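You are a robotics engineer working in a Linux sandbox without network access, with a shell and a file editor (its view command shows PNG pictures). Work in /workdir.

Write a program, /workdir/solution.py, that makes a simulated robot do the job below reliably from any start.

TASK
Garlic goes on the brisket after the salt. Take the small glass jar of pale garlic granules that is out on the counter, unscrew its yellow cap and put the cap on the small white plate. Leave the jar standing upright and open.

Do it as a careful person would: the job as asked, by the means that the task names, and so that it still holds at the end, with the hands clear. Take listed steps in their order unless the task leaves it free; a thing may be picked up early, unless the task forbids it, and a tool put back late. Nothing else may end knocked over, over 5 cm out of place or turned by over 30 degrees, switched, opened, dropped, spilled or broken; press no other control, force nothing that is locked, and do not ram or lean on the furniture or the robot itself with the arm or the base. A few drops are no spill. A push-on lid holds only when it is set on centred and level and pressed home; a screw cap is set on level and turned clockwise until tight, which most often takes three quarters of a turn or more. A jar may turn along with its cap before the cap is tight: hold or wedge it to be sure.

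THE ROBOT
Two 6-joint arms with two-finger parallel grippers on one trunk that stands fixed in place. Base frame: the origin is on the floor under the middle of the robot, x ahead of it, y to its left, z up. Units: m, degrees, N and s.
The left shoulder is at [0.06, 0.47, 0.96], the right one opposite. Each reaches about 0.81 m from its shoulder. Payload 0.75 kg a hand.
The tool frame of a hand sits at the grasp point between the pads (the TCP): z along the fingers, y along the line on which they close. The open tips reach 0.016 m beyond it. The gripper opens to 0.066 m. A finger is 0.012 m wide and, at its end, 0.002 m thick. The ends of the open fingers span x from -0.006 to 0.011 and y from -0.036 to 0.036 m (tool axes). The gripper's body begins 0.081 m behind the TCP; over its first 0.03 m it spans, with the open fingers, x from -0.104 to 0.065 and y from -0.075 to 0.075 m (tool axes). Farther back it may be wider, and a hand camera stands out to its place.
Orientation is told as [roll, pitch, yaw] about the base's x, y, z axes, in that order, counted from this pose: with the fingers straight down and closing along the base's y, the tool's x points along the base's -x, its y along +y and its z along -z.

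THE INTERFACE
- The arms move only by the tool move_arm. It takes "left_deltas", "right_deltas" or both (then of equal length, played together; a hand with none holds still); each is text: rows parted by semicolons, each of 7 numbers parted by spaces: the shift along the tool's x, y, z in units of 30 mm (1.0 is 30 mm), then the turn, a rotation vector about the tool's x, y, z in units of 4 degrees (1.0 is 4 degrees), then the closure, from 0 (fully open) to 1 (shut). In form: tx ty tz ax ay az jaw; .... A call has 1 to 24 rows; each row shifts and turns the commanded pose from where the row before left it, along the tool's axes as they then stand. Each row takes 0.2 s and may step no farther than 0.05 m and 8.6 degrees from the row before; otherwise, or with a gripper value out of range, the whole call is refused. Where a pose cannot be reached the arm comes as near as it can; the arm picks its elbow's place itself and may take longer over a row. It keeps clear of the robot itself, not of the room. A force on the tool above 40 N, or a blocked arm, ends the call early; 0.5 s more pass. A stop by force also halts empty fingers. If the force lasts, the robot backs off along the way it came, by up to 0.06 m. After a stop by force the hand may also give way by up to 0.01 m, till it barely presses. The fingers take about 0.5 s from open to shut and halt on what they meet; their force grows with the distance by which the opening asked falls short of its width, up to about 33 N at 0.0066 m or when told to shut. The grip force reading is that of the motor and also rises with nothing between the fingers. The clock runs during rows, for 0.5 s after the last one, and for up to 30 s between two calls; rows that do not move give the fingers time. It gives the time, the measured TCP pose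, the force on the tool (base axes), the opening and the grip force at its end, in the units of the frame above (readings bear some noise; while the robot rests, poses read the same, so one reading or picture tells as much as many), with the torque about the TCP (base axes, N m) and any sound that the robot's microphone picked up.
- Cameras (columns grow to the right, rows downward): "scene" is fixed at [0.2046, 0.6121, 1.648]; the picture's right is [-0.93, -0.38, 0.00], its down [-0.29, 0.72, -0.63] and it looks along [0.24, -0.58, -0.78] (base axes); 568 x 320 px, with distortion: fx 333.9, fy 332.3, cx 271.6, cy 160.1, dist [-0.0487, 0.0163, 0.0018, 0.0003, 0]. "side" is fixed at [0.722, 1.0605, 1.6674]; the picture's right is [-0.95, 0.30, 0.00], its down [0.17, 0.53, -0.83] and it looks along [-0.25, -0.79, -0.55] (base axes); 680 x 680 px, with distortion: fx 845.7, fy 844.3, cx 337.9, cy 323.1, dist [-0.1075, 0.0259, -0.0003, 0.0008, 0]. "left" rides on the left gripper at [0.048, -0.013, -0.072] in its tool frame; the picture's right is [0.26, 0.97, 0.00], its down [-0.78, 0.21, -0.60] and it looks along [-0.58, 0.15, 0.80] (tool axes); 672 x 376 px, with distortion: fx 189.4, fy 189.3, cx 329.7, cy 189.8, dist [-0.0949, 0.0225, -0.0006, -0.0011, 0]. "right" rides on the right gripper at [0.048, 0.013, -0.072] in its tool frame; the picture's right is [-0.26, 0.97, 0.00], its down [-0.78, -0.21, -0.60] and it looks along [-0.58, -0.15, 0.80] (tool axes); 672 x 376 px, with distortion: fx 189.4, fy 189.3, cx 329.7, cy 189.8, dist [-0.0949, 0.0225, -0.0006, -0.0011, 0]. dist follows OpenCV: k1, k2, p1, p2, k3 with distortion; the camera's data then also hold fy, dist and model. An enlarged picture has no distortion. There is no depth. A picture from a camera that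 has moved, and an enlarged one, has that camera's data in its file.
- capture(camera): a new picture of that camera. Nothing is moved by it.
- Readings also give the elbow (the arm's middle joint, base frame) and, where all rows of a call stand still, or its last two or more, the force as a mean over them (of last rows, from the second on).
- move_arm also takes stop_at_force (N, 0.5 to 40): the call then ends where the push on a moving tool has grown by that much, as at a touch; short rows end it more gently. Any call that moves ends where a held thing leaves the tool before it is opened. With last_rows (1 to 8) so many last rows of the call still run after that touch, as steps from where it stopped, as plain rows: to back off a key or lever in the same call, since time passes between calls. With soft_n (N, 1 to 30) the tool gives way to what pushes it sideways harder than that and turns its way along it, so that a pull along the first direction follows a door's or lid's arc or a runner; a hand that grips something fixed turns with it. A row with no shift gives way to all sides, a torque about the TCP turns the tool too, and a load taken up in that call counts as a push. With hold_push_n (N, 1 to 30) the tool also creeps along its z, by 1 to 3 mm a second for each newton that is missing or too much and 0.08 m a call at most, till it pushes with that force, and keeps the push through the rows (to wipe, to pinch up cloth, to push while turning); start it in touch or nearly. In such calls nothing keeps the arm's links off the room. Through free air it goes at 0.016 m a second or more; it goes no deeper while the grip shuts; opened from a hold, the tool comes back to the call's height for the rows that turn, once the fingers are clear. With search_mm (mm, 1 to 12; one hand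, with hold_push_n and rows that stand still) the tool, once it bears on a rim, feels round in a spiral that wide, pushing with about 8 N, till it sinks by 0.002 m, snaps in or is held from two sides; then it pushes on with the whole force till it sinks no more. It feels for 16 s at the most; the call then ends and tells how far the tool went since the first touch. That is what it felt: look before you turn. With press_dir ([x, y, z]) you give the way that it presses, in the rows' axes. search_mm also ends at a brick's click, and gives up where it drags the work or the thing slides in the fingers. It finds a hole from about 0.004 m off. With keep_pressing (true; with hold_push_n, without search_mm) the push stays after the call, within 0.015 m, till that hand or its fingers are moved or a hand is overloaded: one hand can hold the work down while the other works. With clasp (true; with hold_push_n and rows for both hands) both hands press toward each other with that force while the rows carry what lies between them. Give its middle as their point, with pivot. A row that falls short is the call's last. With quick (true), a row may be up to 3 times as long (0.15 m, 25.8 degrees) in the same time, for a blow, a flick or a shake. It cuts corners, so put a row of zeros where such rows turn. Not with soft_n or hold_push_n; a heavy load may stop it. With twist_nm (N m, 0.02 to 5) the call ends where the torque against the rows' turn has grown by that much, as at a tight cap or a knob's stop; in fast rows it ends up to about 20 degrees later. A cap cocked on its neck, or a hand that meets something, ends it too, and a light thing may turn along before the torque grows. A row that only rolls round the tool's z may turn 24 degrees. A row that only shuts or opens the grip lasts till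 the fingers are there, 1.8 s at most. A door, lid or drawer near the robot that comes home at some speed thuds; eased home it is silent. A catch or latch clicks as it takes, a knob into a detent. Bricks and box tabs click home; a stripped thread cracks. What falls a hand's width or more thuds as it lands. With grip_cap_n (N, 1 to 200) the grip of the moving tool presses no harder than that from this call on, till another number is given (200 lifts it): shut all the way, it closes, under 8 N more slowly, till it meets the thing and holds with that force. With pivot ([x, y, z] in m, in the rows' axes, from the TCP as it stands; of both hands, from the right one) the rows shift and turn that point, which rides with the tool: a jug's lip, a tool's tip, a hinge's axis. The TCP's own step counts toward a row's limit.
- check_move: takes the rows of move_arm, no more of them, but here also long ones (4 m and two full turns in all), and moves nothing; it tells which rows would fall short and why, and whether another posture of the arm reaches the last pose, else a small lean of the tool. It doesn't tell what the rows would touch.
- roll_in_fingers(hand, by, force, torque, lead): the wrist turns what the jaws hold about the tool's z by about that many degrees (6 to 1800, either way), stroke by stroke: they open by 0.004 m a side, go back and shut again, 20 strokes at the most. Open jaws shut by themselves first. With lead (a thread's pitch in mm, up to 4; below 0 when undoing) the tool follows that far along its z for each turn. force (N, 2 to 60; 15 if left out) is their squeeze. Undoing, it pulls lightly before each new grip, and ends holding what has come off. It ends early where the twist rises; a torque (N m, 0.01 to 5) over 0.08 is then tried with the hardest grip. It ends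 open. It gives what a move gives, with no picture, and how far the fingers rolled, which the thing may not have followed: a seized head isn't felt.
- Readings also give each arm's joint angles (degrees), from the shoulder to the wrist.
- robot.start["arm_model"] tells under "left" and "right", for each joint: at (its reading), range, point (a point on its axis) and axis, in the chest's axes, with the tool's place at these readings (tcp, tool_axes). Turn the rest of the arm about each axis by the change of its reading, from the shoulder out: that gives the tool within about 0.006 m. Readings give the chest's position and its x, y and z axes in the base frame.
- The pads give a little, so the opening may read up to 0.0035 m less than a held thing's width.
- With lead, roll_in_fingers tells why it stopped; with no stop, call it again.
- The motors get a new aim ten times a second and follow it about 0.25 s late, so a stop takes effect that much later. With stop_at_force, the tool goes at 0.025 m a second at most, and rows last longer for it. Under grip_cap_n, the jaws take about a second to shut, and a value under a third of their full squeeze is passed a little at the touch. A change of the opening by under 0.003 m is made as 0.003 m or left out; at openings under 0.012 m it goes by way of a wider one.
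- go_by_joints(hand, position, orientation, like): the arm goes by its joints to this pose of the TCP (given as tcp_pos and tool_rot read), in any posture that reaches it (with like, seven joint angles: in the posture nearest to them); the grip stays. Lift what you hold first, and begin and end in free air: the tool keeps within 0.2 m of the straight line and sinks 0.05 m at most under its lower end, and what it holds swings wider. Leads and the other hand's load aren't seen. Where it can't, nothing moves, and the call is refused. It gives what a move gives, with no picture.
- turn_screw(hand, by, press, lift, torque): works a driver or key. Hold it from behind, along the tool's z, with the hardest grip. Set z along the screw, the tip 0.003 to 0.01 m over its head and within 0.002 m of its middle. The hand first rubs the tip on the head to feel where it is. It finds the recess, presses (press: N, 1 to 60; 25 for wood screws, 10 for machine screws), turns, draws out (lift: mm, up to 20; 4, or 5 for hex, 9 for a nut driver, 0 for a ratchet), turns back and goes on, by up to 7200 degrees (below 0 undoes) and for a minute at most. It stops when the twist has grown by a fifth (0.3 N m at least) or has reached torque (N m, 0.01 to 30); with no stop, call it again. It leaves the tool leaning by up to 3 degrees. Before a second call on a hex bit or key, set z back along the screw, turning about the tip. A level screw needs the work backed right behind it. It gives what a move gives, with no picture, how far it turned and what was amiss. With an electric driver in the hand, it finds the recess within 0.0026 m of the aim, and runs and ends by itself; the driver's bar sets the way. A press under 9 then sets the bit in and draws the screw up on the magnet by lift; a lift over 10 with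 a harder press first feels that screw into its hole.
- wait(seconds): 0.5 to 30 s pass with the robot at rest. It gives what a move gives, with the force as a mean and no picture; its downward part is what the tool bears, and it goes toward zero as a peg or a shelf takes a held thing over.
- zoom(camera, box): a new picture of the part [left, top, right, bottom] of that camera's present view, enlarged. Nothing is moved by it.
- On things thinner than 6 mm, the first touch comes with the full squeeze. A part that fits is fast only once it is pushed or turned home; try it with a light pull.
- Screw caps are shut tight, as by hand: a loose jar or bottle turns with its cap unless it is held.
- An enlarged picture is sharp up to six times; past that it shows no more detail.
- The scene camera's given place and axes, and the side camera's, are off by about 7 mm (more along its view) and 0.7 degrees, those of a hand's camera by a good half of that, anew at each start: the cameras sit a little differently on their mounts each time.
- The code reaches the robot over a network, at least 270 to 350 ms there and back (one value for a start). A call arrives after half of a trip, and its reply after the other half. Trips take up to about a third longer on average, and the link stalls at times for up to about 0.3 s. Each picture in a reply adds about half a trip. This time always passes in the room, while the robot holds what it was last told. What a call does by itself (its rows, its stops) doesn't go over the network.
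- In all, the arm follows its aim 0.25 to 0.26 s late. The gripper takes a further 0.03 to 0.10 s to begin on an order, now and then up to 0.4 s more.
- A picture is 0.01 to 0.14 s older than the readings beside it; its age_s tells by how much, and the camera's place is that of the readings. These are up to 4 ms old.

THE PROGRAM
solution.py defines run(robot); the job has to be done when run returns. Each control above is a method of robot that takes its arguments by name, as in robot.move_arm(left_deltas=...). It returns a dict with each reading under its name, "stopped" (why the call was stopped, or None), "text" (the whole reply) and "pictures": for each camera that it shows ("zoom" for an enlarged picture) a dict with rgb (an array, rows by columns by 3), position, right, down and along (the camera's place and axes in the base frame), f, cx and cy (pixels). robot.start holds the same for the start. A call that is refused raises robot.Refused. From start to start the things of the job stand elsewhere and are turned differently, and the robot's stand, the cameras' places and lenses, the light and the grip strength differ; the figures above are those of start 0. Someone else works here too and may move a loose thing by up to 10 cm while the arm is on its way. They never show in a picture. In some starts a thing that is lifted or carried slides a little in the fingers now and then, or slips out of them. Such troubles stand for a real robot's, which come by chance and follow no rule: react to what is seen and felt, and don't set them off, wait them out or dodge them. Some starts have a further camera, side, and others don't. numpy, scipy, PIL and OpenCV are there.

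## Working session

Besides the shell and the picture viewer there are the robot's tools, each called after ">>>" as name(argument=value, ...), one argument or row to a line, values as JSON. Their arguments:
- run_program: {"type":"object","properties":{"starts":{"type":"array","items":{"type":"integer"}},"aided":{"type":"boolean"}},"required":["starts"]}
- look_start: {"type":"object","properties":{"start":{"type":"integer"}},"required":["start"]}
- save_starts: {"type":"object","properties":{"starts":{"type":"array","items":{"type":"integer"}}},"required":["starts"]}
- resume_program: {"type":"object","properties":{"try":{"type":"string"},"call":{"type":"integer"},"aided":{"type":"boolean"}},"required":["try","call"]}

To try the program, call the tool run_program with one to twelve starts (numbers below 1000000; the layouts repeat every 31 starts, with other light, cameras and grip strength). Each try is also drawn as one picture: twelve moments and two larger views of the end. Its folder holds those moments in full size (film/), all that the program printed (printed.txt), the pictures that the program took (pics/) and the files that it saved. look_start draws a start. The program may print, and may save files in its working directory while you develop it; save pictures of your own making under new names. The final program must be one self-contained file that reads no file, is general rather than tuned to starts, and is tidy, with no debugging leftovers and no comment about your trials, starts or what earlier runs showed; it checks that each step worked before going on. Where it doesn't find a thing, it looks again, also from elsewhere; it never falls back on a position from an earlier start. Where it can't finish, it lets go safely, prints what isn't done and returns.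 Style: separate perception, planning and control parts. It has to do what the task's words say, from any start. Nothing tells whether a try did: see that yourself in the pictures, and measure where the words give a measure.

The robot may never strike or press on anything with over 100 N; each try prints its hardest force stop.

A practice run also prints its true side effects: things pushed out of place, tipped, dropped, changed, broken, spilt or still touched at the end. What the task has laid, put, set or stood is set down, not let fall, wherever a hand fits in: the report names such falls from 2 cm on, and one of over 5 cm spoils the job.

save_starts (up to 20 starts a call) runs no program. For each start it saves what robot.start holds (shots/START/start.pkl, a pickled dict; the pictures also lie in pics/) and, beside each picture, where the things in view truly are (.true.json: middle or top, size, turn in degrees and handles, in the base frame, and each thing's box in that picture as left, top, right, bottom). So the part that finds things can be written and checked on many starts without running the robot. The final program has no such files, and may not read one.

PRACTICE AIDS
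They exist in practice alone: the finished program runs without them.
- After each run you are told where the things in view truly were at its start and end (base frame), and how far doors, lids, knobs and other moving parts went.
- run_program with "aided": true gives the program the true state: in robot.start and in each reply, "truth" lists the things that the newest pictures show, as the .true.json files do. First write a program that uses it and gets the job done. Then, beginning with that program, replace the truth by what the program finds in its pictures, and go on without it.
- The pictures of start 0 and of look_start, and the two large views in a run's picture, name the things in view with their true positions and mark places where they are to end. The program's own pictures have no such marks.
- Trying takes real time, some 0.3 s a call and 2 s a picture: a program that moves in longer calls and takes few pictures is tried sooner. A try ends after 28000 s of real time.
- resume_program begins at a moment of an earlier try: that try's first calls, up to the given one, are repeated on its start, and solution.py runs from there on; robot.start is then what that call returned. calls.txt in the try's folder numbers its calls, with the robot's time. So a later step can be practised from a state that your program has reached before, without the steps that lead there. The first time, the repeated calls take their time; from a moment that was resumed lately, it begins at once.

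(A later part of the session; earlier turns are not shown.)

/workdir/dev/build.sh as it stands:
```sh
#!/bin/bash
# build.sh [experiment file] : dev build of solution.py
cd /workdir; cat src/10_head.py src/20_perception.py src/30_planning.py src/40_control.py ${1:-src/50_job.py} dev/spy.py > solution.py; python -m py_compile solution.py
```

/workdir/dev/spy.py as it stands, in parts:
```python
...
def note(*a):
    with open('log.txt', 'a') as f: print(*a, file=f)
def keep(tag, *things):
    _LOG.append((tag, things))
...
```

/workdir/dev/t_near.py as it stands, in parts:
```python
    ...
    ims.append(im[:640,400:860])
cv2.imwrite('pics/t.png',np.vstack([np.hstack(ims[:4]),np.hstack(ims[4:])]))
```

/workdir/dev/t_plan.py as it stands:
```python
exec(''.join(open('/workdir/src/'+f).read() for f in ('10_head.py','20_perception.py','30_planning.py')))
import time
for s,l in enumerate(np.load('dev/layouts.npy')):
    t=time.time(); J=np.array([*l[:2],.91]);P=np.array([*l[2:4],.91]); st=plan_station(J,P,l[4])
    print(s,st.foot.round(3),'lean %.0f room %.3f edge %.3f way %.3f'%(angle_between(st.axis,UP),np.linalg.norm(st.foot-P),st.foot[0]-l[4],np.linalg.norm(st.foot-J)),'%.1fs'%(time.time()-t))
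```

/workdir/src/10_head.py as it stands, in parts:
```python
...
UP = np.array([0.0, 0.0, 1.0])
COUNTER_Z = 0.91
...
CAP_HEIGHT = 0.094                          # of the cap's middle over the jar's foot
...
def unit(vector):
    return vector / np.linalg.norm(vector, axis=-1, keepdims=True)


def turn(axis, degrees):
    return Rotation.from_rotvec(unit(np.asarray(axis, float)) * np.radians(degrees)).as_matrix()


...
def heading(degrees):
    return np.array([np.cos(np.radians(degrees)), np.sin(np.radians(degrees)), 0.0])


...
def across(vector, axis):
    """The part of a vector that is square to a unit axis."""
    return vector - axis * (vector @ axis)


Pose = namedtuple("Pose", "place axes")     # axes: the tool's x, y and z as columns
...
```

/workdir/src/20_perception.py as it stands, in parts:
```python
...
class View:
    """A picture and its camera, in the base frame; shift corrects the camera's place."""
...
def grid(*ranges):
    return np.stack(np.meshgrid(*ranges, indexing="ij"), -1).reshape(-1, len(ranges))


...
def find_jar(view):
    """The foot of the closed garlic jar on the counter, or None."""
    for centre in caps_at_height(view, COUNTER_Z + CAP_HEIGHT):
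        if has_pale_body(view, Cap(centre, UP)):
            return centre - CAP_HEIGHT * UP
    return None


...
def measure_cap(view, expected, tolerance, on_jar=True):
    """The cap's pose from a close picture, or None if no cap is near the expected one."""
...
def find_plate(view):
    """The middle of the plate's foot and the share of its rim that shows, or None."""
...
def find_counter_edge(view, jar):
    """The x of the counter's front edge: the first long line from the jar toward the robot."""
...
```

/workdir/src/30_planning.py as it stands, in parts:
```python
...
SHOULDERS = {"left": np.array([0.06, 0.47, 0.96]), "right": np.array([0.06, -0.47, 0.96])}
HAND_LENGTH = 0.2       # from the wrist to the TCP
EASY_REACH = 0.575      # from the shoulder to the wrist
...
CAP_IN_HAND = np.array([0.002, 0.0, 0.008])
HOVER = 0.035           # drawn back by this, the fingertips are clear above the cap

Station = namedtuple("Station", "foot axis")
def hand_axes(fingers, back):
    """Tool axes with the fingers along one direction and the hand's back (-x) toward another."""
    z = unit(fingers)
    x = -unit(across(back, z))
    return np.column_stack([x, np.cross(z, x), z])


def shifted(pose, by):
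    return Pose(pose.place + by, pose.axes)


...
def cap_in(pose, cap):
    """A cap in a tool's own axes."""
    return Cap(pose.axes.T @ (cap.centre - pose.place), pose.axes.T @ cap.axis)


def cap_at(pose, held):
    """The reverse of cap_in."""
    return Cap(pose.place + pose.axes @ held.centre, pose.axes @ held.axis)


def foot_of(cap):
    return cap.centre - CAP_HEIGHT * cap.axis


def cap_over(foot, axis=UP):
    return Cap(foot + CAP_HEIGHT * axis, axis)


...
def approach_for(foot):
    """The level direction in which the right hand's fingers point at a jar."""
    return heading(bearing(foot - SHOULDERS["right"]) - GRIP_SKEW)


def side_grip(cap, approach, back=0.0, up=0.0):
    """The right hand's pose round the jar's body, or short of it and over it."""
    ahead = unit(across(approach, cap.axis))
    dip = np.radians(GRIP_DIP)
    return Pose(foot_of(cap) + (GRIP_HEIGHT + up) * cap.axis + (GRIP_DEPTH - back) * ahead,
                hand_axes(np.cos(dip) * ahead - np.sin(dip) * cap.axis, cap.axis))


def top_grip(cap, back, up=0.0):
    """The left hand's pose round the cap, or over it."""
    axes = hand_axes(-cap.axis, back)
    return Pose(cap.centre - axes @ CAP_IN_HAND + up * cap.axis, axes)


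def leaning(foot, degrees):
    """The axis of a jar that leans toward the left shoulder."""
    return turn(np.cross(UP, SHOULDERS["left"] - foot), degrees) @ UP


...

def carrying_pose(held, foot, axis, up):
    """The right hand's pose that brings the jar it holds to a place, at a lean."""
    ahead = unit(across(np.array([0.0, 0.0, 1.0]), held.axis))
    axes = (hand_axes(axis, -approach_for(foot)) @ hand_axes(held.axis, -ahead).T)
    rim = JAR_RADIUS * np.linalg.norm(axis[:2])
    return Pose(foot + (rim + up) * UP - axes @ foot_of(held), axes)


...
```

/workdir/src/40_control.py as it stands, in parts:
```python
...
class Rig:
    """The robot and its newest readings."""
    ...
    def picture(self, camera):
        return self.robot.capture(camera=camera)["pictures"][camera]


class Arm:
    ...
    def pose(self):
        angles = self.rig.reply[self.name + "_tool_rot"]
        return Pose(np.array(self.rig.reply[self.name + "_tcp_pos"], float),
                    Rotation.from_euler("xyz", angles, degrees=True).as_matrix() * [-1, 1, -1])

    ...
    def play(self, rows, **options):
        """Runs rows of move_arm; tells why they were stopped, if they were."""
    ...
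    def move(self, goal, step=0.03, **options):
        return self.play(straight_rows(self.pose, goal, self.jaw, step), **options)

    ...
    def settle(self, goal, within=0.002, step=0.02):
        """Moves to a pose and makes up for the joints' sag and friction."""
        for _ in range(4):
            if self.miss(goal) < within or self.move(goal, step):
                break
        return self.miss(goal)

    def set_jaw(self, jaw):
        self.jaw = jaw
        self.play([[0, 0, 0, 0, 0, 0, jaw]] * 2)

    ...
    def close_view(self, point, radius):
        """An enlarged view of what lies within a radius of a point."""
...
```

```bash
cd /workdir; cut -c1-330 runs/006_start10/log.txt | grep -v truth | tail -120; ls runs/006_start10/pics
```

```text
#2 move_arm {'right_deltas': 5} t=5.8
      r [0.3491, -0.0804, 1.1235] [0.1, -0.1, 13.9] F[-6.4, -7.1, -3.8] T[0.21, -0.29, -0.09] gap 0.0659 0.0 q[53, 40, 0, 14, 0, 125, 40]
#3 move_arm {'right_deltas': 13} t=9.2
      r [0.3992, -0.0672, 1.0809] [1.0, -74.3, 21.8] F[4.4, 7.2, 2.9] T[0.05, 0.1, -0.03] gap 0.0659 0.0 q[64, 6, 0, 107, -93, 39, 108]
#4 move_arm {'right_deltas': 4} t=10.8
      r [0.3981, -0.067, 1.0125] [3.0, -75.7, 20.0] F[1.3, 2.7, 6.4] T[0.05, 0.36, 0.25] gap 0.0659 0.1 q[64, 12, 0, 114, -110, 43, 130]
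#5 move_arm {'right_deltas': 1} t=11.8
      r [0.3976, -0.0671, 1.003] [-0.3, -75.2, 23.1] F[2.4, 1.3, 5.2] T[-0.04, 0.22, 0.34] gap 0.0659 0.0 q[64, 13, 0, 114, -111, 43, 130]
#6 zoom {'camera': 'right', 'box': [240, 10, 421, 191]} t=None
seen (array([-0.0021,  0.0002,  0.0013]), array([ 0.0394, -0.0308,  0.9987]))
#7 move_arm {'right_deltas': 3} t=14.3
      r [0.437, -0.0492, 0.9826] [5.9, -73.1, 17.0] F[-7.6, -11.6, 1.6] T[0.04, -0.18, -0.25] gap 0.0659 0.1 q[60, 20, 0, 107, -112, 38, 131]
#8 move_arm {'right_deltas': 1} t=15.3
      r [0.4408, -0.0473, 0.9866] [7.9, -73.4, 15.1] F[-8.6, -11.9, 1.7] T[0.02, -0.13, -0.26] gap 0.0659 0.1 q[59, 20, 0, 106, -112, 38, 131]
#9 zoom {'camera': 'right', 'box': [226, 15, 440, 228]} t=None
seen (array([ 0.0023, -0.0003, -0.0003]), array([ 0.0398, -0.0346,  0.9986]))
#10 move_arm {'right_deltas': 3} t=17.9
      r [0.478, -0.031, 0.9709] [9.8, -73.5, 13.4] F[-9.9, -11.3, 2.3] T[0.06, -0.15, -0.35] gap 0.0659 0.1 q[56, 27, 0, 98, -114, 35, 132]
#11 zoom {'camera': 'right', 'box': [210, 23, 457, 270]} t=None
seen (array([-0.0001, -0.0007, -0.0005]), array([ 0.0296, -0.04  ,  0.9988]))
#12 move_arm {'right_deltas': 1} t=19.9
      r [0.48, -0.0293, 0.9674] [11.3, -73.9, 12.4] F[-3.7, -6.7, 4.6] T[-0.03, 0.29, 0.27] gap 0.0659 0.1 q[56, 28, 0, 98, -117, 35, 134]
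#13 move_arm {'right_deltas': 1} t=21.1
      r [0.4813, -0.0307, 0.9672] [11.9, -74.4, 11.1] F[0.0, -2.0, 5.4] T[-0.04, 0.27, 0.27] gap 0.0659 0.0 q[56, 28, 0, 98, -117, 36, 135]
#14 move_arm {'right_deltas': 1} t=22.1
      r [0.4815, -0.0324, 0.9656] [10.4, -74.3, 12.1] F[2.4, 2.0, 3.9] T[-0.02, 0.05, 0.16] gap 0.0659 0.0 q[56, 28, 0, 98, -116, 36, 134]
#15 move_arm {'right_deltas': 1} t=23.1
      r [0.4794, -0.0322, 0.9624] [8.0, -74.1, 15.2] F[2.1, 4.6, 4.2] T[0.1, -0.1, -0.28] gap 0.0659 0.1 q[56, 28, 0, 98, -117, 36, 134]
#16 zoom {'camera': 'right', 'box': [223, 42, 454, 273]} t=None
seen (array([-0.0001, -0.0004, -0.0002]), array([ 0.0333, -0.0383,  0.9987]))
#17 move_arm {'right_deltas': 4} t=25.7
      r [0.5121, -0.0177, 0.9612] [9.4, -73.4, 14.0] F[-12.0, -13.5, 2.2] T[-0.02, -0.27, -0.23] gap 0.0659 0.1 q[54, 33, 0, 90, -114, 31, 129]
#18 move_arm {'right_deltas': 1} t=26.7
      r [0.5147, -0.016, 0.964] [10.3, -73.7, 12.9] F[-10.4, -13.2, 2.3] T[-0.06, 0.17, 0.33] gap 0.0659 0.2 q[54, 33, 0, 89, -113, 31, 129]
#19 zoom {'camera': 'right', 'box': [192, 47, 483, 337]} t=None
in fingers Cap(centre=array([-0.0401, -0.0011, -0.0087]), axis=array([-0.9681, -0.0037, -0.2504]))
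#20 move_arm {'right_deltas': 2} t=29.1
      r [0.5157, -0.0157, 0.9645] [10.3, -73.8, 12.9] F[-7.7, -6.5, 2.9] T[0.04, 0.04, -0.11] gap 0.0414 33.2 q[54, 33, 0, 88, -113, 31, 129]
#21 zoom {'camera': 'right', 'box': [190, 45, 484, 339]} t=None
held None
station Station(foot=array([0.394, 0.11 , 0.91 ]), axis=array([0., 0., 1.])) [-0.0031  0.0025  0.0004]
#22 move_arm {'right_deltas': 2} t=34.3
      r [0.5164, -0.0151, 0.9647] [6.8, -72.6, 16.1] F[-1.5, 0.3, -5.9] T[0.03, -0.32, -0.21] gap 0.0414 32.9 q[53, 33, 0, 87, -109, 30, 124]
#23 move_arm {'right_deltas': 1} t=35.4
      r [0.5161, -0.0157, 0.9735] [7.9, -72.7, 15.1] F[1.8, 4.9, -10.5] T[-0.03, -0.19, -0.25] gap 0.0414 32.5 q[53, 32, 0, 87, -108, 30, 122]
#24 move_arm {'right_deltas': 1} t=36.4
      r [0.516, -0.0144, 0.9868] [11.5, -74.1, 11.9] F[8.5, 12.7, -7.4] T[0.05, 0.2, 0.11] gap 0.0414 32.9 q[53, 31, 0, 87, -109, 30, 124]
#25 move_arm {'right_deltas': 9} t=39.0
      r [0.3914, 0.1086, 1.009] [0.4, -77.2, 37.8] F[-8.2, -18.5, -0.6] T[0.05, -0.26, -0.3] gap 0.0414 33.4 q[69, 34, 0, 80, -105, 31, 115]
#26 move_arm {'right_deltas': 2} t=40.2
      r [0.3898, 0.1133, 0.9849] [-0.1, -74.7, 38.3] F[-7.1, -18.2, 1.0] T[0.02, -0.14, -0.03] gap 0.0414 33.0 q[69, 36, 0, 79, -103, 30, 114]
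#27 capture {'camera': 'side'} t=None
#28 move_arm {'right_deltas': 1} t=41.6
      r [0.3896, 0.1144, 0.9814] [0.8, -74.7, 37.5] F[-4.4, -9.8, 3.0] T[0.0, 0.19, 0.06] gap 0.0414 33.4 q[69, 37, 0, 79, -104, 30, 115]
#29 move_arm {'right_deltas': 1} t=42.6
      r [0.3896, 0.1157, 0.9779] [1.3, -74.9, 37.1] F[-0.9, -4.8, 2.9] T[0.0, 0.31, 0.23] gap 0.0414 32.4 q[69, 37, 0, 79, -105, 30, 116]
#30 move_arm {'right_deltas': 1} t=43.6
      r [0.3898, 0.1164, 0.9753] [1.8, -75.1, 36.6] F[2.0, 0.2, 3.5] T[-0.05, 0.32, 0.31] gap 0.0414 33.2 q[69, 38, 0, 79, -106, 31, 118]
#31 move_arm {'right_deltas': 1} t=44.6
      r [0.3898, 0.1164, 0.9707] [2.1, -75.2, 36.3] F[3.0, 3.9, 4.3] T[-0.03, 0.34, 0.27] gap 0.0414 32.9 q[69, 38, 0, 79, -107, 31, 119]
#32 move_arm {'right_deltas': 1} t=45.6
      r [0.39, 0.1167, 0.9655] [2.0, -75.1, 36.4] F[1.4, 1.0, 4.2] T[-0.03, 0.33, 0.25] gap 0.0414 33.4 q[69, 39, 0, 79, -108, 31, 120]
#33 move_arm {'right_deltas': 1} t=46.6
      r [0.3901, 0.1168, 0.964] [2.3, -75.5, 36.1] F[-2.0, -3.8, 5.8] T[-0.06, 0.43, 0.31] gap 0.0414 32.8 q[69, 39, 0, 79, -109, 31, 121]
#34 move_arm {'right_deltas': 1} t=47.6
      r [0.3904, 0.1172, 0.9639] [3.0, -76.0, 35.5] F[2.4, 2.7, 7.2] T[-0.12, 0.39, 0.25] gap 0.0411 32.9 q[69, 39, 0, 79, -110, 32, 122]
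#35 move_arm {'right_deltas': 1} t=48.6
      r [0.3909, 0.1176, 0.9639] [3.0, -76.4, 35.4] F[0.3, -1.3, 8.8] T[-0.1, 0.36, 0.32] gap 0.0414 33.1 q[69, 39, 0, 79, -111, 32, 123]
#36 zoom {'camera': 'side', 'box': [150, 150, 550, 550]} t=None
#37 move_arm {'left_deltas': 24} t=54.6
      l [0.3297, 0.1741, 1.0998] [-0.5, 1.9, -141.4] F[-10.1, 11.4, -7.3] T[0.22, 0.33, 0.0] gap 0.0659 0.1 q[49, 9, 0, 71, -2, 100, -93]
#38 move_arm {'left_deltas': 1} t=55.6
      l [0.3335, 0.1691, 1.0973] [-0.5, 1.8, -142.0] F[-11.5, 12.8, -9.6] T[-0.11, -0.27, 0.03] gap 0.0659 0.1 q[49, 10, 0, 69, -2, 101, -94]
#39 zoom {'camera': 'left', 'box': [332, 46, 486, 200]} t=None
seen top (array([0.0087, 0.0065, 0.0014]), array([-0.0586, -0.0506,  0.997 ]), Cap(centre=array([0.0203, 0.0782, 0.0922]), axis=array([-0.0459, -0.0049, -0.9989])))
#40 move_arm {'left_deltas': 5} t=58.5
      l [0.3942, 0.1159, 1.0621] [-0.2, 4.1, -141.6] F[-15.2, 15.9, -9.0] T[-0.17, 0.02, 0.01] gap 0.0659 0.0 q[48, 28, 0, 50, -4, 102, -94]
#41 move_arm {'left_deltas': 1} t=59.7
      l [0.3955, 0.1169, 1.0616] [-0.2, 4.3, -141.5] F[4.2, -5.5, 7.0] T[0.24, 0.36, 0.02] gap 0.0659 0.0 q[48, 28, 0, 50, -4, 102, -94]
#42 move_arm {'left_deltas': 1} t=60.7
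      l [0.3949, 0.1181, 1.0579] [-0.8, 4.2, -141.6] F[9.7, -10.3, 8.1] T[0.21, 0.36, 0.06] gap 0.0659 0.0 q[48, 28, 0, 50, -4, 102, -94]
#43 move_arm {'left_deltas': 1} t=61.7
      l [0.3963, 0.1191, 1.058] [-0.8, 4.7, -141.5] F[-3.3, 3.5, -5.7] T[-0.24, -0.09, -0.07] gap 0.0659 0.1 q[48, 28, 0, 50, -5, 102, -94]
#44 zoom {'camera': 'left', 'box': [250, 42, 412, 204]} t=None
seen top (array([-0.0017, -0.0028,  0.001 ]), array([-0.0627, -0.0437,  0.9971]), Cap(centre=array([-0.0028,  0.0012,  0.0518]), axis=array([ 0.0056, -0.0188, -0.9998])))
#45 move_arm {'left_deltas': 1} t=63.9
      l [0.3955, 0.1159, 1.0428] [-0.6, 4.8, -142.0] F[17.7, -19.9, 9.4] T[0.33, 0.17, 0.0] gap 0.0659 0.1 q[48, 28, 0, 54, -5, 99, -94]
#46 move_arm {'left_deltas': 1} t=64.9
      l [0.3925, 0.1166, 1.0487] [0.5, 4.4, -141.4] F[17.7, -18.7, 8.4] T[0.32, 0.16, 0.01] gap 0.0659 0.2 q[49, 26, 0, 55, -4, 98, -94]
#47 zoom {'camera': 'left', 'box': [252, 44, 413, 205]} t=None
seen top (array([ 0.0001, -0.0004, -0.0004]), array([-0.0626, -0.049 ,  0.9968]), Cap(centre=array([0.0025, 0.0009, 0.0432]), axis=array([-0.0028,  0.008 , -1.    ])))
#48 move_arm {'left_deltas': 1} t=67.2
      l [0.3921, 0.1166, 1.0487] [0.6, 4.3, -141.4] F[-1.8, 1.6, -5.9] T[-0.32, -0.19, -0.06] gap 0.0659 0.2 q[49, 26, 0, 55, -4, 98, -94]
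#49 move_arm {'left_deltas': 1} t=68.2
      l [0.393, 0.1171, 1.049] [0.7, 4.3, -141.4] F[-7.2, 8.4, -7.6] T[-0.17, -0.21, 0.03] gap 0.0659 0.1 q[48, 26, 0, 55, -4, 98, -94]
#50 move_arm {'left_deltas': 1} t=69.2
      l [0.3939, 0.1177, 1.0492] [0.7, 4.6, -141.3] F[-10.6, 13.1, -6.7] T[-0.23, -0.03, -0.02] gap 0.0659 0.1 q[48, 26, 0, 55, -5, 98, -94]
#51 move_arm {'left_deltas': 1} t=70.2
      l [0.3937, 0.1159, 1.0446] [0.2, 4.7, -141.4] F[-13.0, 16.3, -8.1] T[-0.13, -0.01, -0.06] gap 0.0659 0.0 q[49, 27, 0, 55, -5, 98, -94]
#52 zoom {'camera': 'left', 'box': [249, 44, 414, 209]} t=None
seen top (array([ 0.0001, -0.0001,  0.0008]), array([-0.0584, -0.0064,  0.9983]), Cap(centre=array([ 0.0021, -0.    ,  0.0384]), axis=array([ 0.0323, -0.0279, -0.9991])))
#53 zoom {'camera': 'side', 'box': [150, 50, 550, 450]} t=None
#54 check_move {'left_deltas': 16} t=None left hand would fall short: row 15, 16 (row 15: joint 6 at its end (1 is at the shoulder); short by 0.001 m and 6.0 degrees; another posture of the arm reaches the last pose)
#55 check_move {'left_deltas': 16} t=None every row is in reach
#56 move_arm {'left_deltas': 4} t=74.3
      l [0.3975, 0.1146, 1.0015] [0.2, 3.2, -141.2] F[13.6, -15.4, 4.7] T[0.32, 0.12, -0.01] gap 0.0659 0.1 q[48, 27, 0, 63, -3, 90, -94]
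#57 move_arm {'left_deltas': 2} t=75.5
      l [0.3963, 0.1178, 1.0105] [1.4, 2.6, -141.1] F[14.9, -18.1, 5.4] T[0.35, 0.16, 0.05] gap 0.0659 0.0 q[47, 25, 0, 64, -2, 89, -94]
#58 move_arm {'left_deltas': 1} t=76.5
      l [0.3959, 0.1182, 1.0118] [1.6, 2.5, -141.1] F[10.0, -10.5, -1.0] T[0.02, -0.12, 0.0] gap 0.0659 0.0 q[47, 25, 0, 64, -2, 89, -94]
#59 move_arm {'left_deltas': 1} t=77.5
      l [0.3962, 0.1187, 1.013] [1.5, 2.8, -141.1] F[2.3, -1.3, -8.0] T[-0.37, -0.15, -0.05] gap 0.0659 0.1 q[47, 25, 0, 64, -3, 89, -94]
#60 zoom {'camera': 'side', 'box': [150, 50, 550, 450]} t=None
#61 zoom {'camera': 'left', 'box': [228, 59, 439, 270]} t=None
#62 capture {'camera': 'right'} t=None
#63 roll_in_fingers {'hand': 'left', 'by': -900, 'force': 33, 'torque': 1.5, 'lead': -3} t=106.8 t: 106.8 | left_tcp_pos: [0.3991, 0.128, 1.0012] | left_tool_rot: [-1.9, 2.5, 129.7] | left_force: [4.5, -4.0, 4.7] | left_wrist_torque: [0.18, 0.43, 0.12] | left_finger_gap: 0.0289 | left_finger_force: 33.2 | left_joint angles: [46.
      l [0.3991, 0.128, 1.0012] [-1.9, 2.5, 129.7] F[4.5, -4.0, 4.7] T[0.18, 0.43, 0.12] gap 0.0289 33.2 q[46, 23, 0, 69, -2, 85, 176] STOPPED the force on the tool passed its limit at 40 N (the readings are from after the stop); the commanded pose is now the measured one
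#64 zoom {'camera': 'side', 'box': [150, 50, 550, 450]} t=None
#65 zoom {'camera': 'left', 'box': [231, 51, 472, 292]} t=None
#66 capture {'camera': 'right'} t=None
000_left.json
000_left.png
000_right.json
000_right.png
000_scene.json
000_scene.png
000_side.json
000_side.png
008_zoom.json
008_zoom.png
011_zoom.json
011_zoom.png
014_zoom.json
014_zoom.png
020_zoom.json
020_zoom.png
023_zoom.json
023_zoom.png
026_zoom.json
026_zoom.png
034_side.json
034_side.png
044_zoom.json
044_zoom.png
048_zoom.json
048_zoom.png
054_zoom.json
054_zoom.png
058_zoom.json
058_zoom.png
064_zoom.json
064_zoom.png
065_zoom.json
065_zoom.png
073_zoom.json
073_zoom.png
074_zoom.json
074_zoom.png
075_right.json
075_right.png
078_zoom.json
078_zoom.png
079_zoom.json
079_zoom.png
080_right.json
080_right.png
```

View /workdir/runs/006_start10/film.png

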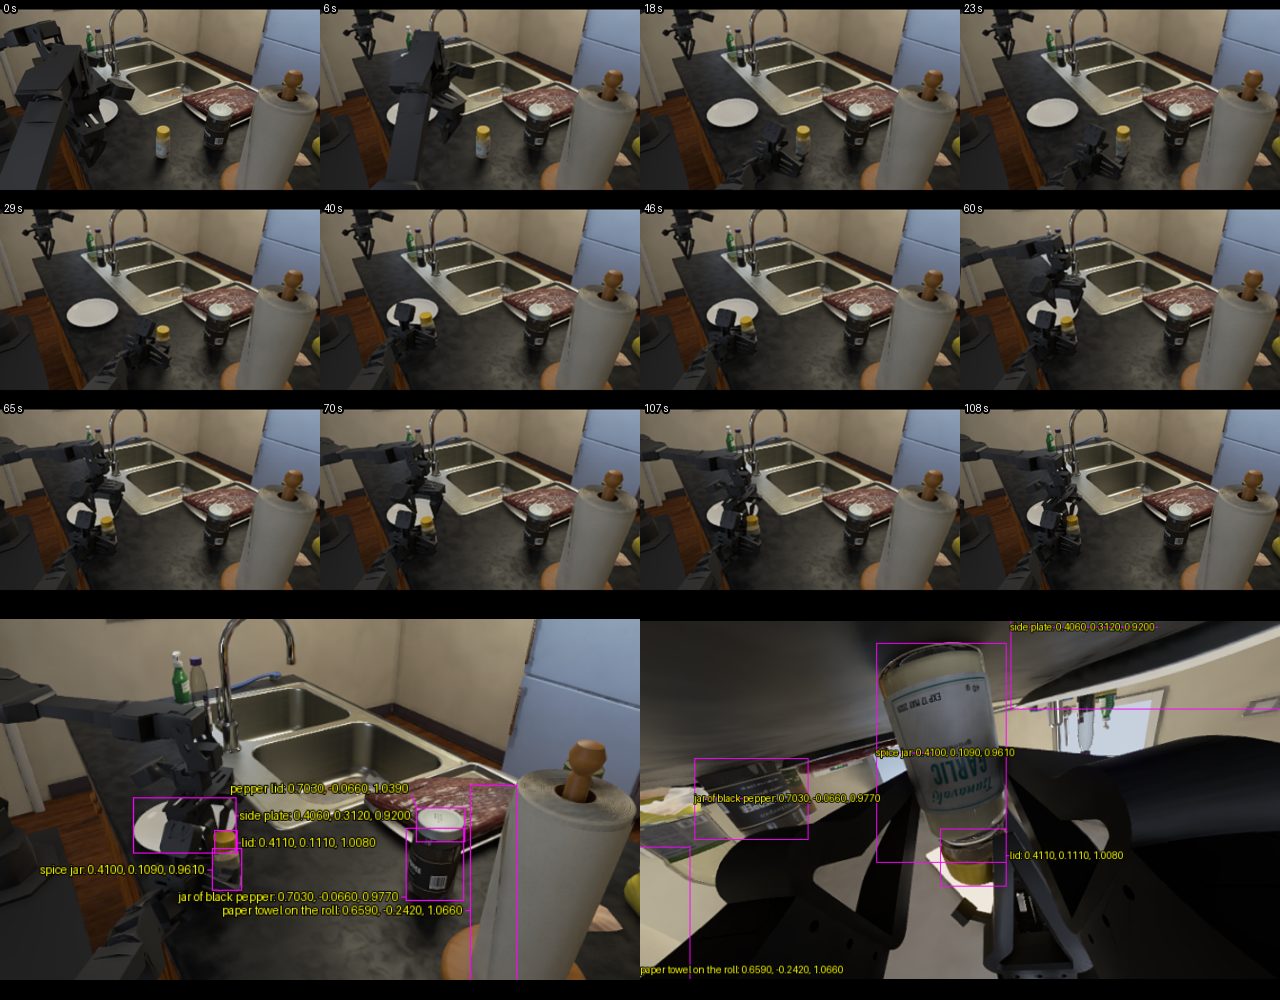

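```bash
cd /workdir; cat > dev/sheet.py <<'E'
import sys,cv2,numpy as np,glob
d=sys.argv[1]; names=sys.argv[2:]; ims=[]
for n in names:
    f=glob.glob(f'{d}/pics/{int(n):03d}_*.png')[0]; im=cv2.imread(f); im=(255*(im/255.)**.7).astype('uint8')
    k=min(440/im.shape[0],440/im.shape[1]); im=cv2.resize(im,None,fx=k,fy=k,interpolation=cv2.INTER_AREA); t=np.zeros((440,440,3),'uint8'); t[:im.shape[0],:im.shape[1]]=im[:440,:440]
    cv2.putText(t,n,(5,20),0,.6,(0,255,0),2); ims.append(t)
while len(ims)%3: ims.append(0*ims[0])
cv2.imwrite('pics/t.png',np.vstack([np.hstack(ims[i:i+3]) for i in range(0,len(ims),3)]))
E
python dev/sheet.py runs/006_start10 23 26 64 73 74 75 78 79 80; grep -A1 roll_in runs/006_start*/log.txt | cut -c1-1200; grep -E "seen|held|fingers C" runs/006_start5/log.txt; cat runs/006_start10/calls.txt | tail -8 | cut -c1-300
```

```text
runs/006_start10/log.txt:#63 roll_in_fingers {'hand': 'left', 'by': -900, 'force': 33, 'torque': 1.5, 'lead': -3} t=106.8 t: 106.8 | left_tcp_pos: [0.3991, 0.128, 1.0012] | left_tool_rot: [-1.9, 2.5, 129.7] | left_force: [4.5, -4.0, 4.7] | left_wrist_torque: [0.18, 0.43, 0.12] | left_finger_gap: 0.0289 | left_finger_force: 33.2 | left_joint angles: [46.0, 23.1, 0.0, 69.2, -1.7, 85.0, 175.8] | left_elbow: [0.18, 0.346, 1.213] | right_tcp_pos: [0.4032, 0.1099, 0.9617] | right_tool_rot: [4.8, -76.4, 31.9] | right_force: [-0.6, -2.2, -0.6] | right_wrist_torque: [0.11, -0.26, 0.1] | right_finger_gap: 0.0411 | right_finger_force: 32.3 | right_joint angles: [67.9, 39.6, 0.0, 79.2, -111.3, 32.5, 124.0] | right_elbow: [0.1489, -0.25, 1.1531] | chest position: [-0.0, -0.0001, 0.96] | chest axes: [[1.0, 0.0, 0.0001], [0.0, 1.0, 0.0], [-0.0001, 0.0, 1.0]] | stops so far: 1, the hardest at 40 N | stopped: the force on the tool passed its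 limit at 40 N (the readings are from after the stop); the commanded pose is now the measured one | fingers rolled: -241.0 | str
runs/006_start10/log.txt-      l [0.3991, 0.128, 1.0012] [-1.9, 2.5, 129.7] F[4.5, -4.0, 4.7] T[0.18, 0.43, 0.12] gap 0.0289 33.2 q[46, 23, 0, 69, -2, 85, 176] STOPPED the force on the tool passed its limit at 40 N (the readings are from after the stop); the commanded pose is now the measured one
--
runs/006_start5/log.txt:#61 roll_in_fingers {'hand': 'left', 'by': -900, 'force': 33, 'torque': 1.5, 'lead': -3} t=120.5 t: 120.5 | left_tcp_pos: [0.3625, 0.029, 1.0105] | left_tool_rot: [2.1, 13.6, 121.4] | left_force: [8.3, -12.7, 8.7] | left_wrist_torque: [0.48, 0.17, -0.05] | left_finger_gap: 0.0315 | left_finger_force: 32.5 | left_joint angles: [54.4, 26.8, 0.0, 62.6, 3.1, 77.2, 175.2] | left_elbow: [0.17, 0.3169, 1.2008] | right_tcp_pos: [0.3709, 0.0121, 0.9659] | right_tool_rot: [-27.7, -73.5, 60.3] | right_force: [0.9, 0.8, -0.8] | right_wrist_torque: [-0.04, -0.01, 0.06] | right_finger_gap: 0.0393 | right_finger_force: 27.0 | right_joint angles: [69.0, 24.3, 0.0, 105.6, -117.0, 41.2, 127.2] | right_elbow: [0.1241, -0.3039, 1.2093] | chest position: [0.0001, 0.0, 0.96] | chest axes: [[1.0, 0.0, 0.0], [0.0, 1.0, 0.0], [0.0, 0.0, 1.0]] | fingers rolled: -243.0 | strokes: 5 | stopped: the arm has no room for the strokes
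runs/006_start5/log.txt-      l [0.3625, 0.029, 1.0105] [2.1, 13.6, 121.4] F[8.3, -12.7, 8.7] T[0.48, 0.17, -0.05] gap 0.0315 32.5 q[54, 27, 0, 63, 3, 77, 175] STOPPED the arm has no room for the strokes
seen (array([ 0.0028, -0.0017,  0.0047]), array([-0.0025, -0.0086,  1.    ]))
seen (array([-0.0004, -0.0006, -0.0012]), array([-0.0003, -0.0013,  1.    ]))
seen (array([ 0.0004, -0.0004, -0.0009]), array([0.0055, 0.0039, 1.    ]))
seen (array([-0.0001,  0.0001, -0.0003]), array([0.0097, 0.0028, 0.9999]))
in fingers Cap(centre=array([-0.0375, -0.0014, -0.0104]), axis=array([-0.9621, -0.0023, -0.2725]))
held Cap(centre=array([-0.0364,  0.001 , -0.0115]), axis=array([-0.9595,  0.0085, -0.2816]))
seen top (array([ 0.0087, -0.0087,  0.0064]), array([-0.1046,  0.1496,  0.9832]), Cap(centre=array([-0.0028,  0.0943,  0.0993]), axis=array([ 0.0392, -0.0387, -0.9985])))
seen top (array([-0.0023, -0.0005, -0.0022]), array([-0.0942,  0.1826,  0.9787]), Cap(centre=array([-0.0016, -0.0009,  0.0542]), axis=array([ 0.0291, -0.0316, -0.9991])))
seen top (array([-0.0003,  0.0002, -0.0002]), array([-0.1046,  0.1501,  0.9831]), Cap(centre=array([ 0.0014, -0.0001,  0.0432]), axis=array([-0.0286,  0.0254, -0.9993])))
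seen top (array([-0.0007, -0.0002, -0.0003]), array([-0.0966,  0.1873,  0.9775]), Cap(centre=array([ 0.0017, -0.0011,  0.037 ]), axis=array([ 0.0302, -0.0249, -0.9992])))
59 77.5 s move_arm
60 77.8 s zoom
61 78.2 s zoom
62 78.7 s capture
63 106.8 s roll_in_fingers
64 107.1 s zoom
65 107.5 s zoom
66 108.0 s capture
```

View /workdir/pics/t.png

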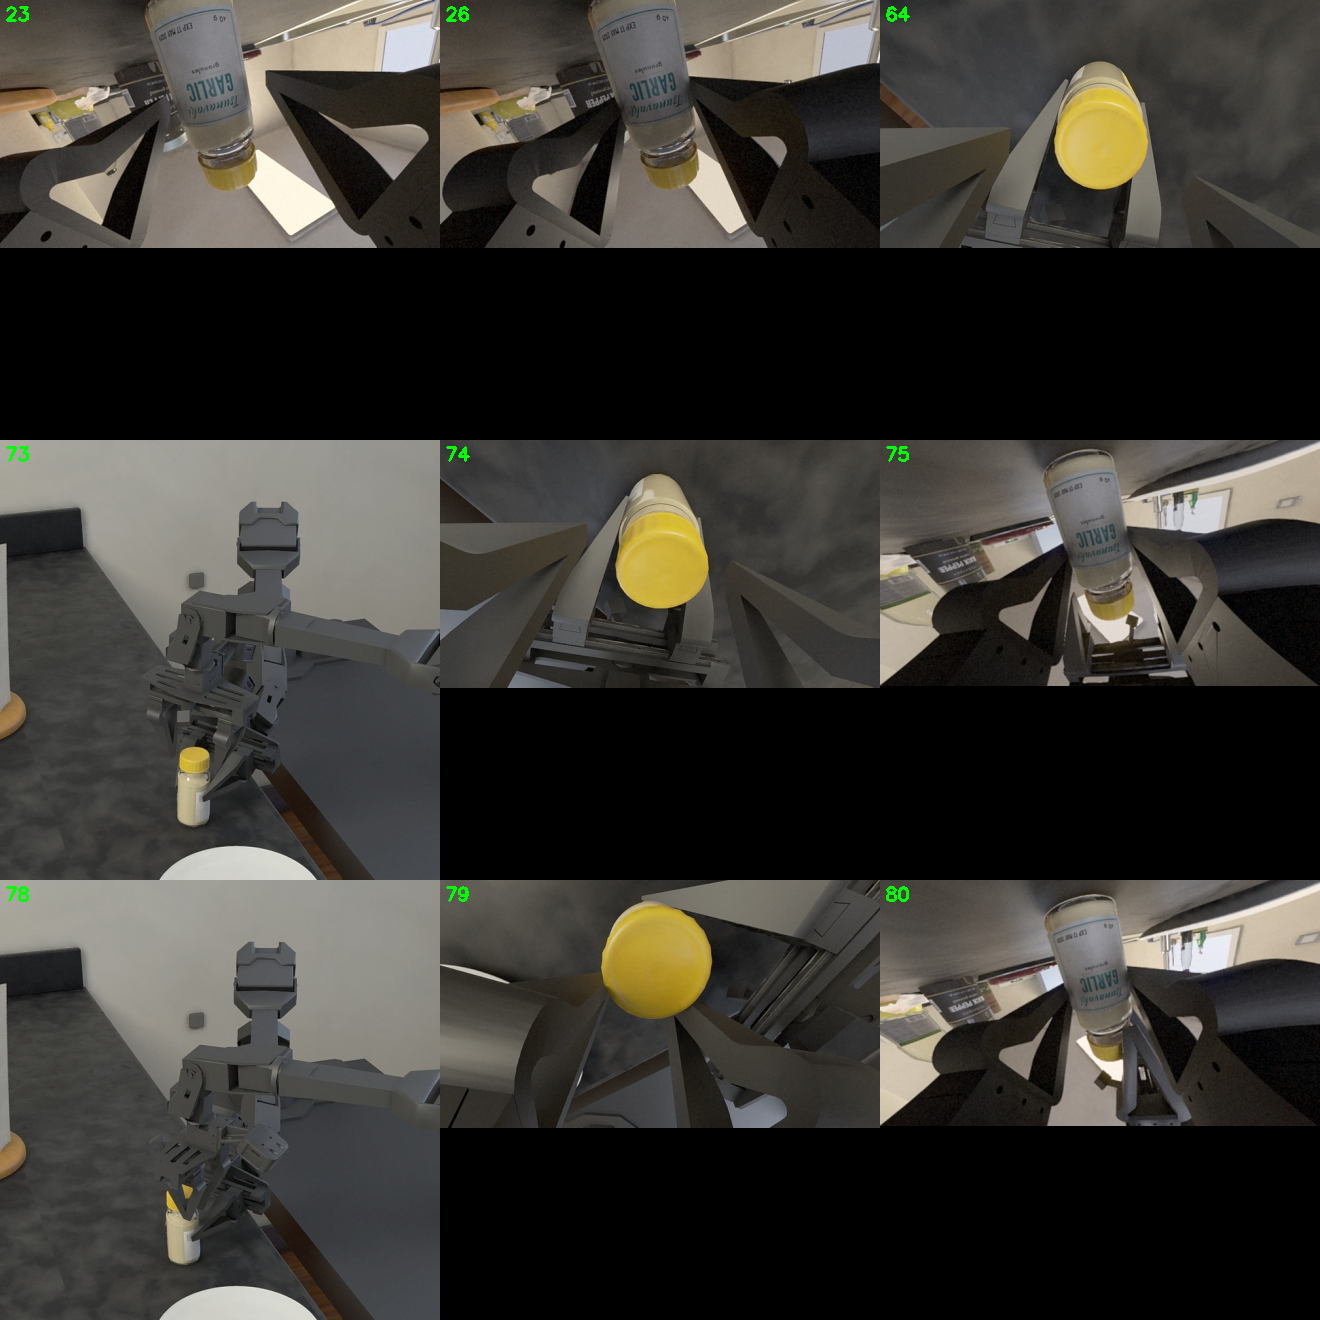

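```bash
cd /workdir; cut -c1-200 runs/006_start5/log.txt | sed -n '/^held/,/left_deltas/p' | grep -v "^#.*move"; grep truth runs/006_start10/log.txt | sed -n '6,8p'
```

```text
held Cap(centre=array([-0.0364,  0.001 , -0.0115]), axis=array([-0.9595,  0.0085, -0.2816]))
station Station(foot=array([0.36, 0.01, 0.91]), axis=array([-0.0855,  0.131 ,  0.9877])) [ 0.0027 -0.0012  0.001 ]
      r [0.3878, -0.088, 0.968] [-4.3, -72.5, 32.1] F[0.0, 1.3, -10.8] T[0.04, -0.38, -0.18] gap 0.0412 33.1 q[62, 12, 0, 123, -123, 40, 140]
      r [0.3887, -0.0873, 0.9863] [-0.8, -74.0, 28.6] F[-1.0, 0.6, -10.7] T[0.04, -0.35, -0.18] gap 0.0412 32.8 q[62, 10, 0, 122, -122, 39, 139]
      r [0.3602, 0.0137, 1.0081] [-26.8, -73.3, 60.9] F[-4.5, -13.9, -0.8] T[0.03, -0.18, -0.11] gap 0.0412 33.1 q[70, 19, 0, 105, -110, 38, 118]
      r [0.3587, 0.0167, 0.9915] [-28.2, -71.4, 62.5] F[-3.3, -10.6, 0.6] T[0.04, -0.21, -0.09] gap 0.0412 33.0 q[70, 20, 0, 105, -110, 38, 118]
   truth {'spice jar': ([0.361, 0.014, 0.984], 9, -26.0), 'side plate': ([0.389, 0.172, 0.92], 0, 12.0), 'lid': ([0.358, 0.02, 1.028], 9, -26.0)}
#25 capture {'camera': 'side'} t=None
      r [0.3581, 0.0185, 0.9866] [-28.0, -71.3, 62.4] F[-1.3, -5.5, 3.3] T[-0.02, 0.32, 0.18] gap 0.0412 33.1 q[70, 21, 0, 104, -110, 38, 118]
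      r [0.3583, 0.0194, 0.9832] [-27.7, -71.4, 62.3] F[0.4, -3.0, 3.0] T[-0.06, 0.38, 0.26] gap 0.0412 32.6 q[70, 22, 0, 104, -111, 38, 119]
      r [0.3587, 0.0201, 0.9793] [-27.8, -71.6, 62.3] F[1.7, 1.3, 4.3] T[-0.05, 0.33, 0.26] gap 0.0412 33.0 q[70, 22, 0, 104, -112, 39, 121]
      r [0.3586, 0.0199, 0.9743] [-27.8, -71.6, 62.3] F[1.7, 2.0, 4.3] T[-0.06, 0.39, 0.24] gap 0.0412 32.6 q[70, 23, 0, 105, -113, 39, 122]
      r [0.3586, 0.0203, 0.9692] [-27.7, -71.6, 62.3] F[1.6, 1.2, 4.4] T[-0.07, 0.4, 0.21] gap 0.0412 32.3 q[70, 24, 0, 105, -114, 39, 123]
      r [0.3586, 0.021, 0.9686] [-28.2, -72.0, 62.8] F[0.8, 0.9, 6.1] T[-0.12, 0.42, 0.24] gap 0.0412 32.9 q[70, 24, 0, 105, -115, 40, 124]
      r [0.3593, 0.0211, 0.9685] [-28.8, -72.6, 63.2] F[1.2, 1.2, 9.2] T[-0.16, 0.4, 0.24] gap 0.0412 32.4 q[70, 24, 0, 105, -116, 40, 125]
      r [0.3596, 0.0213, 0.9684] [-29.3, -73.1, 63.7] F[1.1, 2.0, 11.2] T[-0.09, 0.31, 0.18] gap 0.0412 32.2 q[70, 24, 0, 105, -117, 41, 126]
   truth {'spice jar': ([0.362, 0.018, 0.962], 9, -26.0), 'side plate': ([0.389, 0.172, 0.92], 0, 12.0), 'lid': ([0.359, 0.024, 1.006], 9, -26.0)}
#34 zoom {'camera': 'side', 'box': [150, 150, 550, 550]} t=None
   truth {'spice jar': ([0.521, -0.018, 0.96], 0, -75.0), 'side plate': ([0.406, 0.312, 0.92], 0, -7.0), 'lid': ([0.521, -0.018, 1.005], 0, -75.0)}
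   truth {'spice jar': ([0.395, 0.113, 0.981], 3, -60.0), 'side plate': ([0.406, 0.312, 0.92], 0, -7.0), 'lid': ([0.393, 0.114, 1.026], 3, -60.0)}
   truth {'spice jar': ([0.397, 0.117, 0.961], 2, -60.0), 'side plate': ([0.406, 0.312, 0.92], 0, -7.0), 'lid': ([0.395, 0.117, 1.005], 2, -60.0)}
```

```bash
cd /workdir; python - <<'E'
import re
s=open('src/30_planning.py').read()
a=s.index('def leaning'); b=s.index('def carrying_pose')
s=s[:a]+'''def leaning(point, degrees):
    """An axis through a point that leans toward the left shoulder."""
    return turn(np.cross(UP, SHOULDERS["left"] - point), degrees) @ UP


def lean_for_reach(points, length):
    """The least lean that puts the left wrist, that far up from each point, in easy reach."""
    leans = np.arange(0.0, 61.0)
    way = np.atleast_2d(points) - SHOULDERS["left"]
    out = np.linalg.norm(way[:, :2], axis=1)[:, None] - length * np.sin(np.radians(leans))
    over = way[:, 2:] + length * np.cos(np.radians(leans))
    return leans[np.maximum(np.hypot(out, over), EASY_REACH).argmin(1)]


def plan_station(jar, plate, edge):
    """Where to hold the jar for opening: on the counter, off the plate, in the left hand's
    reach with little lean, and otherwise near where it stands."""
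    feet = grid(np.arange(edge + 0.05, 0.52, 0.005), np.arange(-0.3, 0.16, 0.005), [COUNTER_Z])
    leans = lean_for_reach(feet, CAP_HEIGHT + CAP_IN_HAND[2] + HOVER + HAND_LENGTH)
    room = np.linalg.norm(feet - plate, axis=1)
    costs = (leans + 20 * np.linalg.norm(feet - jar, axis=1)
             + 150 * np.maximum(0.17 - room, 0) + 5000 * np.maximum(0.15 - room, 0)
             + 150 * np.maximum(edge + 0.07 - feet[:, 0], 0)
             + 5000 * np.maximum(feet[:, 1] - plate[1], 0))
    best = costs.argmin()
    return Station(feet[best], leaning(feet[best], leans[best]))


'''+s[b:]
s=s.replace('HOVER = 0.035 ','HOVER = 0.03  ')
open('src/30_planning.py','w').write(s)
E
python dev/t_plan.py | awk '{printf "%s | ", $0; if (NR%2==0) print ""}'
cat > dev/exp2.py <<'E'


def run(robot):
    rig = Rig(robot); L, R = rig.left, rig.right
    v = View(robot.start['pictures']['side'])
    jar = find_jar(v); plate = find_plate(v)[0]; edge = find_counter_edge(v, jar)
    note('far', jar, plate, edge, L.mount_error, R.mount_error)
    L.move(Pose(np.array([0.30, 0.40, 1.17]), hand_axes(-UP, heading(-60))))
    ahead = approach_for(jar); cap = cap_over(jar)
    first = side_grip(cap, ahead, 0.13, 0.04)
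    R.move(Pose(first.place + [0, 0, 0.12], hand_axes(-UP, ahead)))
    R.move(shifted(first, 0.08 * UP))
    for back, up, tol in ((0.13, 0.04, 0.14), (0.08, 0.02, 0.12), (0.04, 0.0, 0.12)):
        R.settle(side_grip(cap, ahead, back, up), 0.005 if back > 0.05 else 0.003)
        view = R.close_view(cap.centre - 0.04 * cap.axis, 0.12)
        new = measure_cap(view, cap, tol); keep('hold', view, cap, new, R.pose)
        note('seen', new and (new.centre - cap.centre, new.axis))
        cap = new or cap
    R.settle(side_grip(cap, ahead), 0.003, step=0.012)
    R.set_jaw(1)
    view = R.close_view(cap.centre - 0.03 * cap.axis, 0.1); new = measure_cap(view, cap, 0.015); keep('hold', view, cap, new, R.pose)
    note('held', new and cap_in(R.pose, new))
    cap = new or cap
    held = cap_in(R.pose, cap); offset = foot_of(cap) - jar
    st = plan_station(jar, plate, edge); note('station', st, offset)
    R.settle(shifted(R.pose, 0.06 * UP), 0.006)
    R.settle(carrying_pose(held, st.foot + offset, UP, 0.06), 0.006)
    view = R.close_view(cap_at(R.pose, held).centre - 0.03 * UP, 0.1); new = measure_cap(view, cap_at(R.pose, held), 0.03); keep('hold', view, cap_at(R.pose, held), new, R.pose)
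    note('held', new and cap_in(R.pose, new))
    R.settle(carrying_pose(held, st.foot + offset, UP, 0.015), 0.004)
    R.settle(carrying_pose(held, st.foot + offset, st.axis, 0.012), 0.004)
    R.play([[0, 0, 0, 0, 0, 0, 1]] * 15, hold_push_n=3, press_dir=list(R.pose.axes.T @ -UP))
    rig.picture('side')
    cap = cap_at(R.pose, held)
    back = -R.pose.axes[:, 2]
    toward = unit(across(SHOULDERS['left'] - cap.centre, UP))
    look = shifted(top_grip(cap, back, HOVER + 0.055), 0.08 * toward)
    L.settle(look, 0.008, 0.03)
    def see(cap, tol):
        view = L.close_view(cap.centre - 0.02 * cap.axis, 0.06 + min(tol, 0.04))
        new = measure_cap(view, cap, tol); keep('top', view, cap, new, L.pose)
        note('seen top', new and (new.centre - cap.centre, new.axis, cap_in(L.pose, new)))
        return new or cap
    cap = see(cap, 0.08)
    L.settle(top_grip(cap, back, HOVER + 0.01), 0.004)
    cap = see(cap, 0.02)
    for stroke in range(10):
        start = turn(cap.axis, -40) @ back
        L.settle(top_grip(cap, start), 0.003, step=0.01)
        cap = see(cap, 0.02)
        L.settle(top_grip(cap, start), 0.002, step=0.01)
        L.set_jaw(1)
        p0, r0 = L.pose, R.pose
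        L.play([[0, 0, 0, 0, 0, -2, 1]] * 10 + [[0, 0, 0, 0, 0, 0, 1]] * 4, hold_push_n=3, press_dir=[0, 0, -1])
        rise = (L.pose.place - p0.place - R.pose.place + r0.place) @ cap.axis
        note('STROKE', stroke, 'rise', rise, 'holder', R.pose.place - r0.place, 'gap', L.gap, R.gap)
        robot.zoom(camera='side', box=[150, 150, 550, 550])
        if rise > 0.012: break
        L.set_jaw(0)
    L.settle(shifted(L.pose, 0.02 * cap.axis + 0.03 * toward), 0.005)
    L.view(); R.view()
E
dev/build.sh dev/exp2.py
```

```text
0 [0.425 0.13  0.91 ] lean 0 room 0.194 edge 0.085 way 0.141 0.0s | 1 [0.37 0.08 0.91] lean 0 room 0.176 edge 0.080 way 0.116 0.0s | 
2 [ 0.41  -0.055  0.91 ] lean 21 room 0.168 edge 0.070 way 0.122 0.0s | 3 [0.39  0.055 0.91 ] lean 5 room 0.152 edge 0.050 way 0.232 0.0s | 
4 [0.365 0.075 0.91 ] lean 0 room 0.186 edge 0.075 way 0.017 0.0s | 5 [0.36  0.005 0.91 ] lean 9 room 0.169 edge 0.070 way 0.103 0.0s | 
6 [ 0.41 -0.07  0.91] lean 23 room 0.160 edge 0.070 way 0.139 0.0s | 7 [0.36  0.005 0.91 ] lean 9 room 0.167 edge 0.070 way 0.196 0.0s | 
8 [0.39  0.025 0.91 ] lean 9 room 0.151 edge 0.050 way 0.164 0.0s | 9 [0.41 0.   0.91] lean 14 room 0.167 edge 0.070 way 0.202 0.0s | 
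10 [0.4   0.105 0.91 ] lean 0 room 0.207 edge 0.110 way 0.173 0.0s | 11 [ 0.39  -0.075  0.91 ] lean 22 room 0.151 edge 0.050 way 0.146 0.0s | 
12 [ 0.39 -0.03  0.91] lean 16 room 0.151 edge 0.050 way 0.194 0.0s | 13 [0.36 0.07 0.91] lean 0 room 0.172 edge 0.070 way 0.221 0.0s | 
14 [0.34  0.055 0.91 ] lean 0 room 0.159 edge 0.050 way 0.159 0.0s | 15 [0.36 0.04 0.91] lean 4 room 0.168 edge 0.070 way 0.185 0.0s | 
16 [0.355 0.065 0.91 ] lean 0 room 0.170 edge 0.065 way 0.214 0.0s | 17 [ 0.41 -0.1   0.91] lean 27 room 0.164 edge 0.070 way 0.061 0.0s | 
18 [0.36 0.07 0.91] lean 0 room 0.220 edge 0.070 way 0.180 0.0s | 19 [0.355 0.065 0.91 ] lean 0 room 0.168 edge 0.065 way 0.209 0.0s | 
20 [ 0.36 -0.1   0.91] lean 23 room 0.163 edge 0.070 way 0.099 0.0s | 21 [0.39 0.07 0.91] lean 3 room 0.165 edge 0.050 way 0.080 0.0s | 
22 [0.395 0.1   0.91 ] lean 0 room 0.175 edge 0.105 way 0.184 0.0s | 23 [0.36 0.04 0.91] lean 4 room 0.169 edge 0.070 way 0.151 0.0s | 
24 [0.41 0.04 0.91] lean 9 room 0.172 edge 0.070 way 0.058 0.0s | 25 [0.41 0.09 0.91] lean 3 room 0.168 edge 0.070 way 0.205 0.0s | 
26 [0.41 0.   0.91] lean 14 room 0.169 edge 0.070 way 0.062 0.0s | 27 [0.41  0.015 0.91 ] lean 12 room 0.160 edge 0.070 way 0.083 0.0s | 
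28 [0.36  0.055 0.91 ] lean 2 room 0.164 edge 0.070 way 0.112 0.0s | 29 [ 0.52  -0.005  0.91 ] lean 26 room 0.156 edge 0.230 way 0.229 0.0s | 
30 [0.36  0.005 0.91 ] lean 9 room 0.167 edge 0.070 way 0.113 0.0s | 
```

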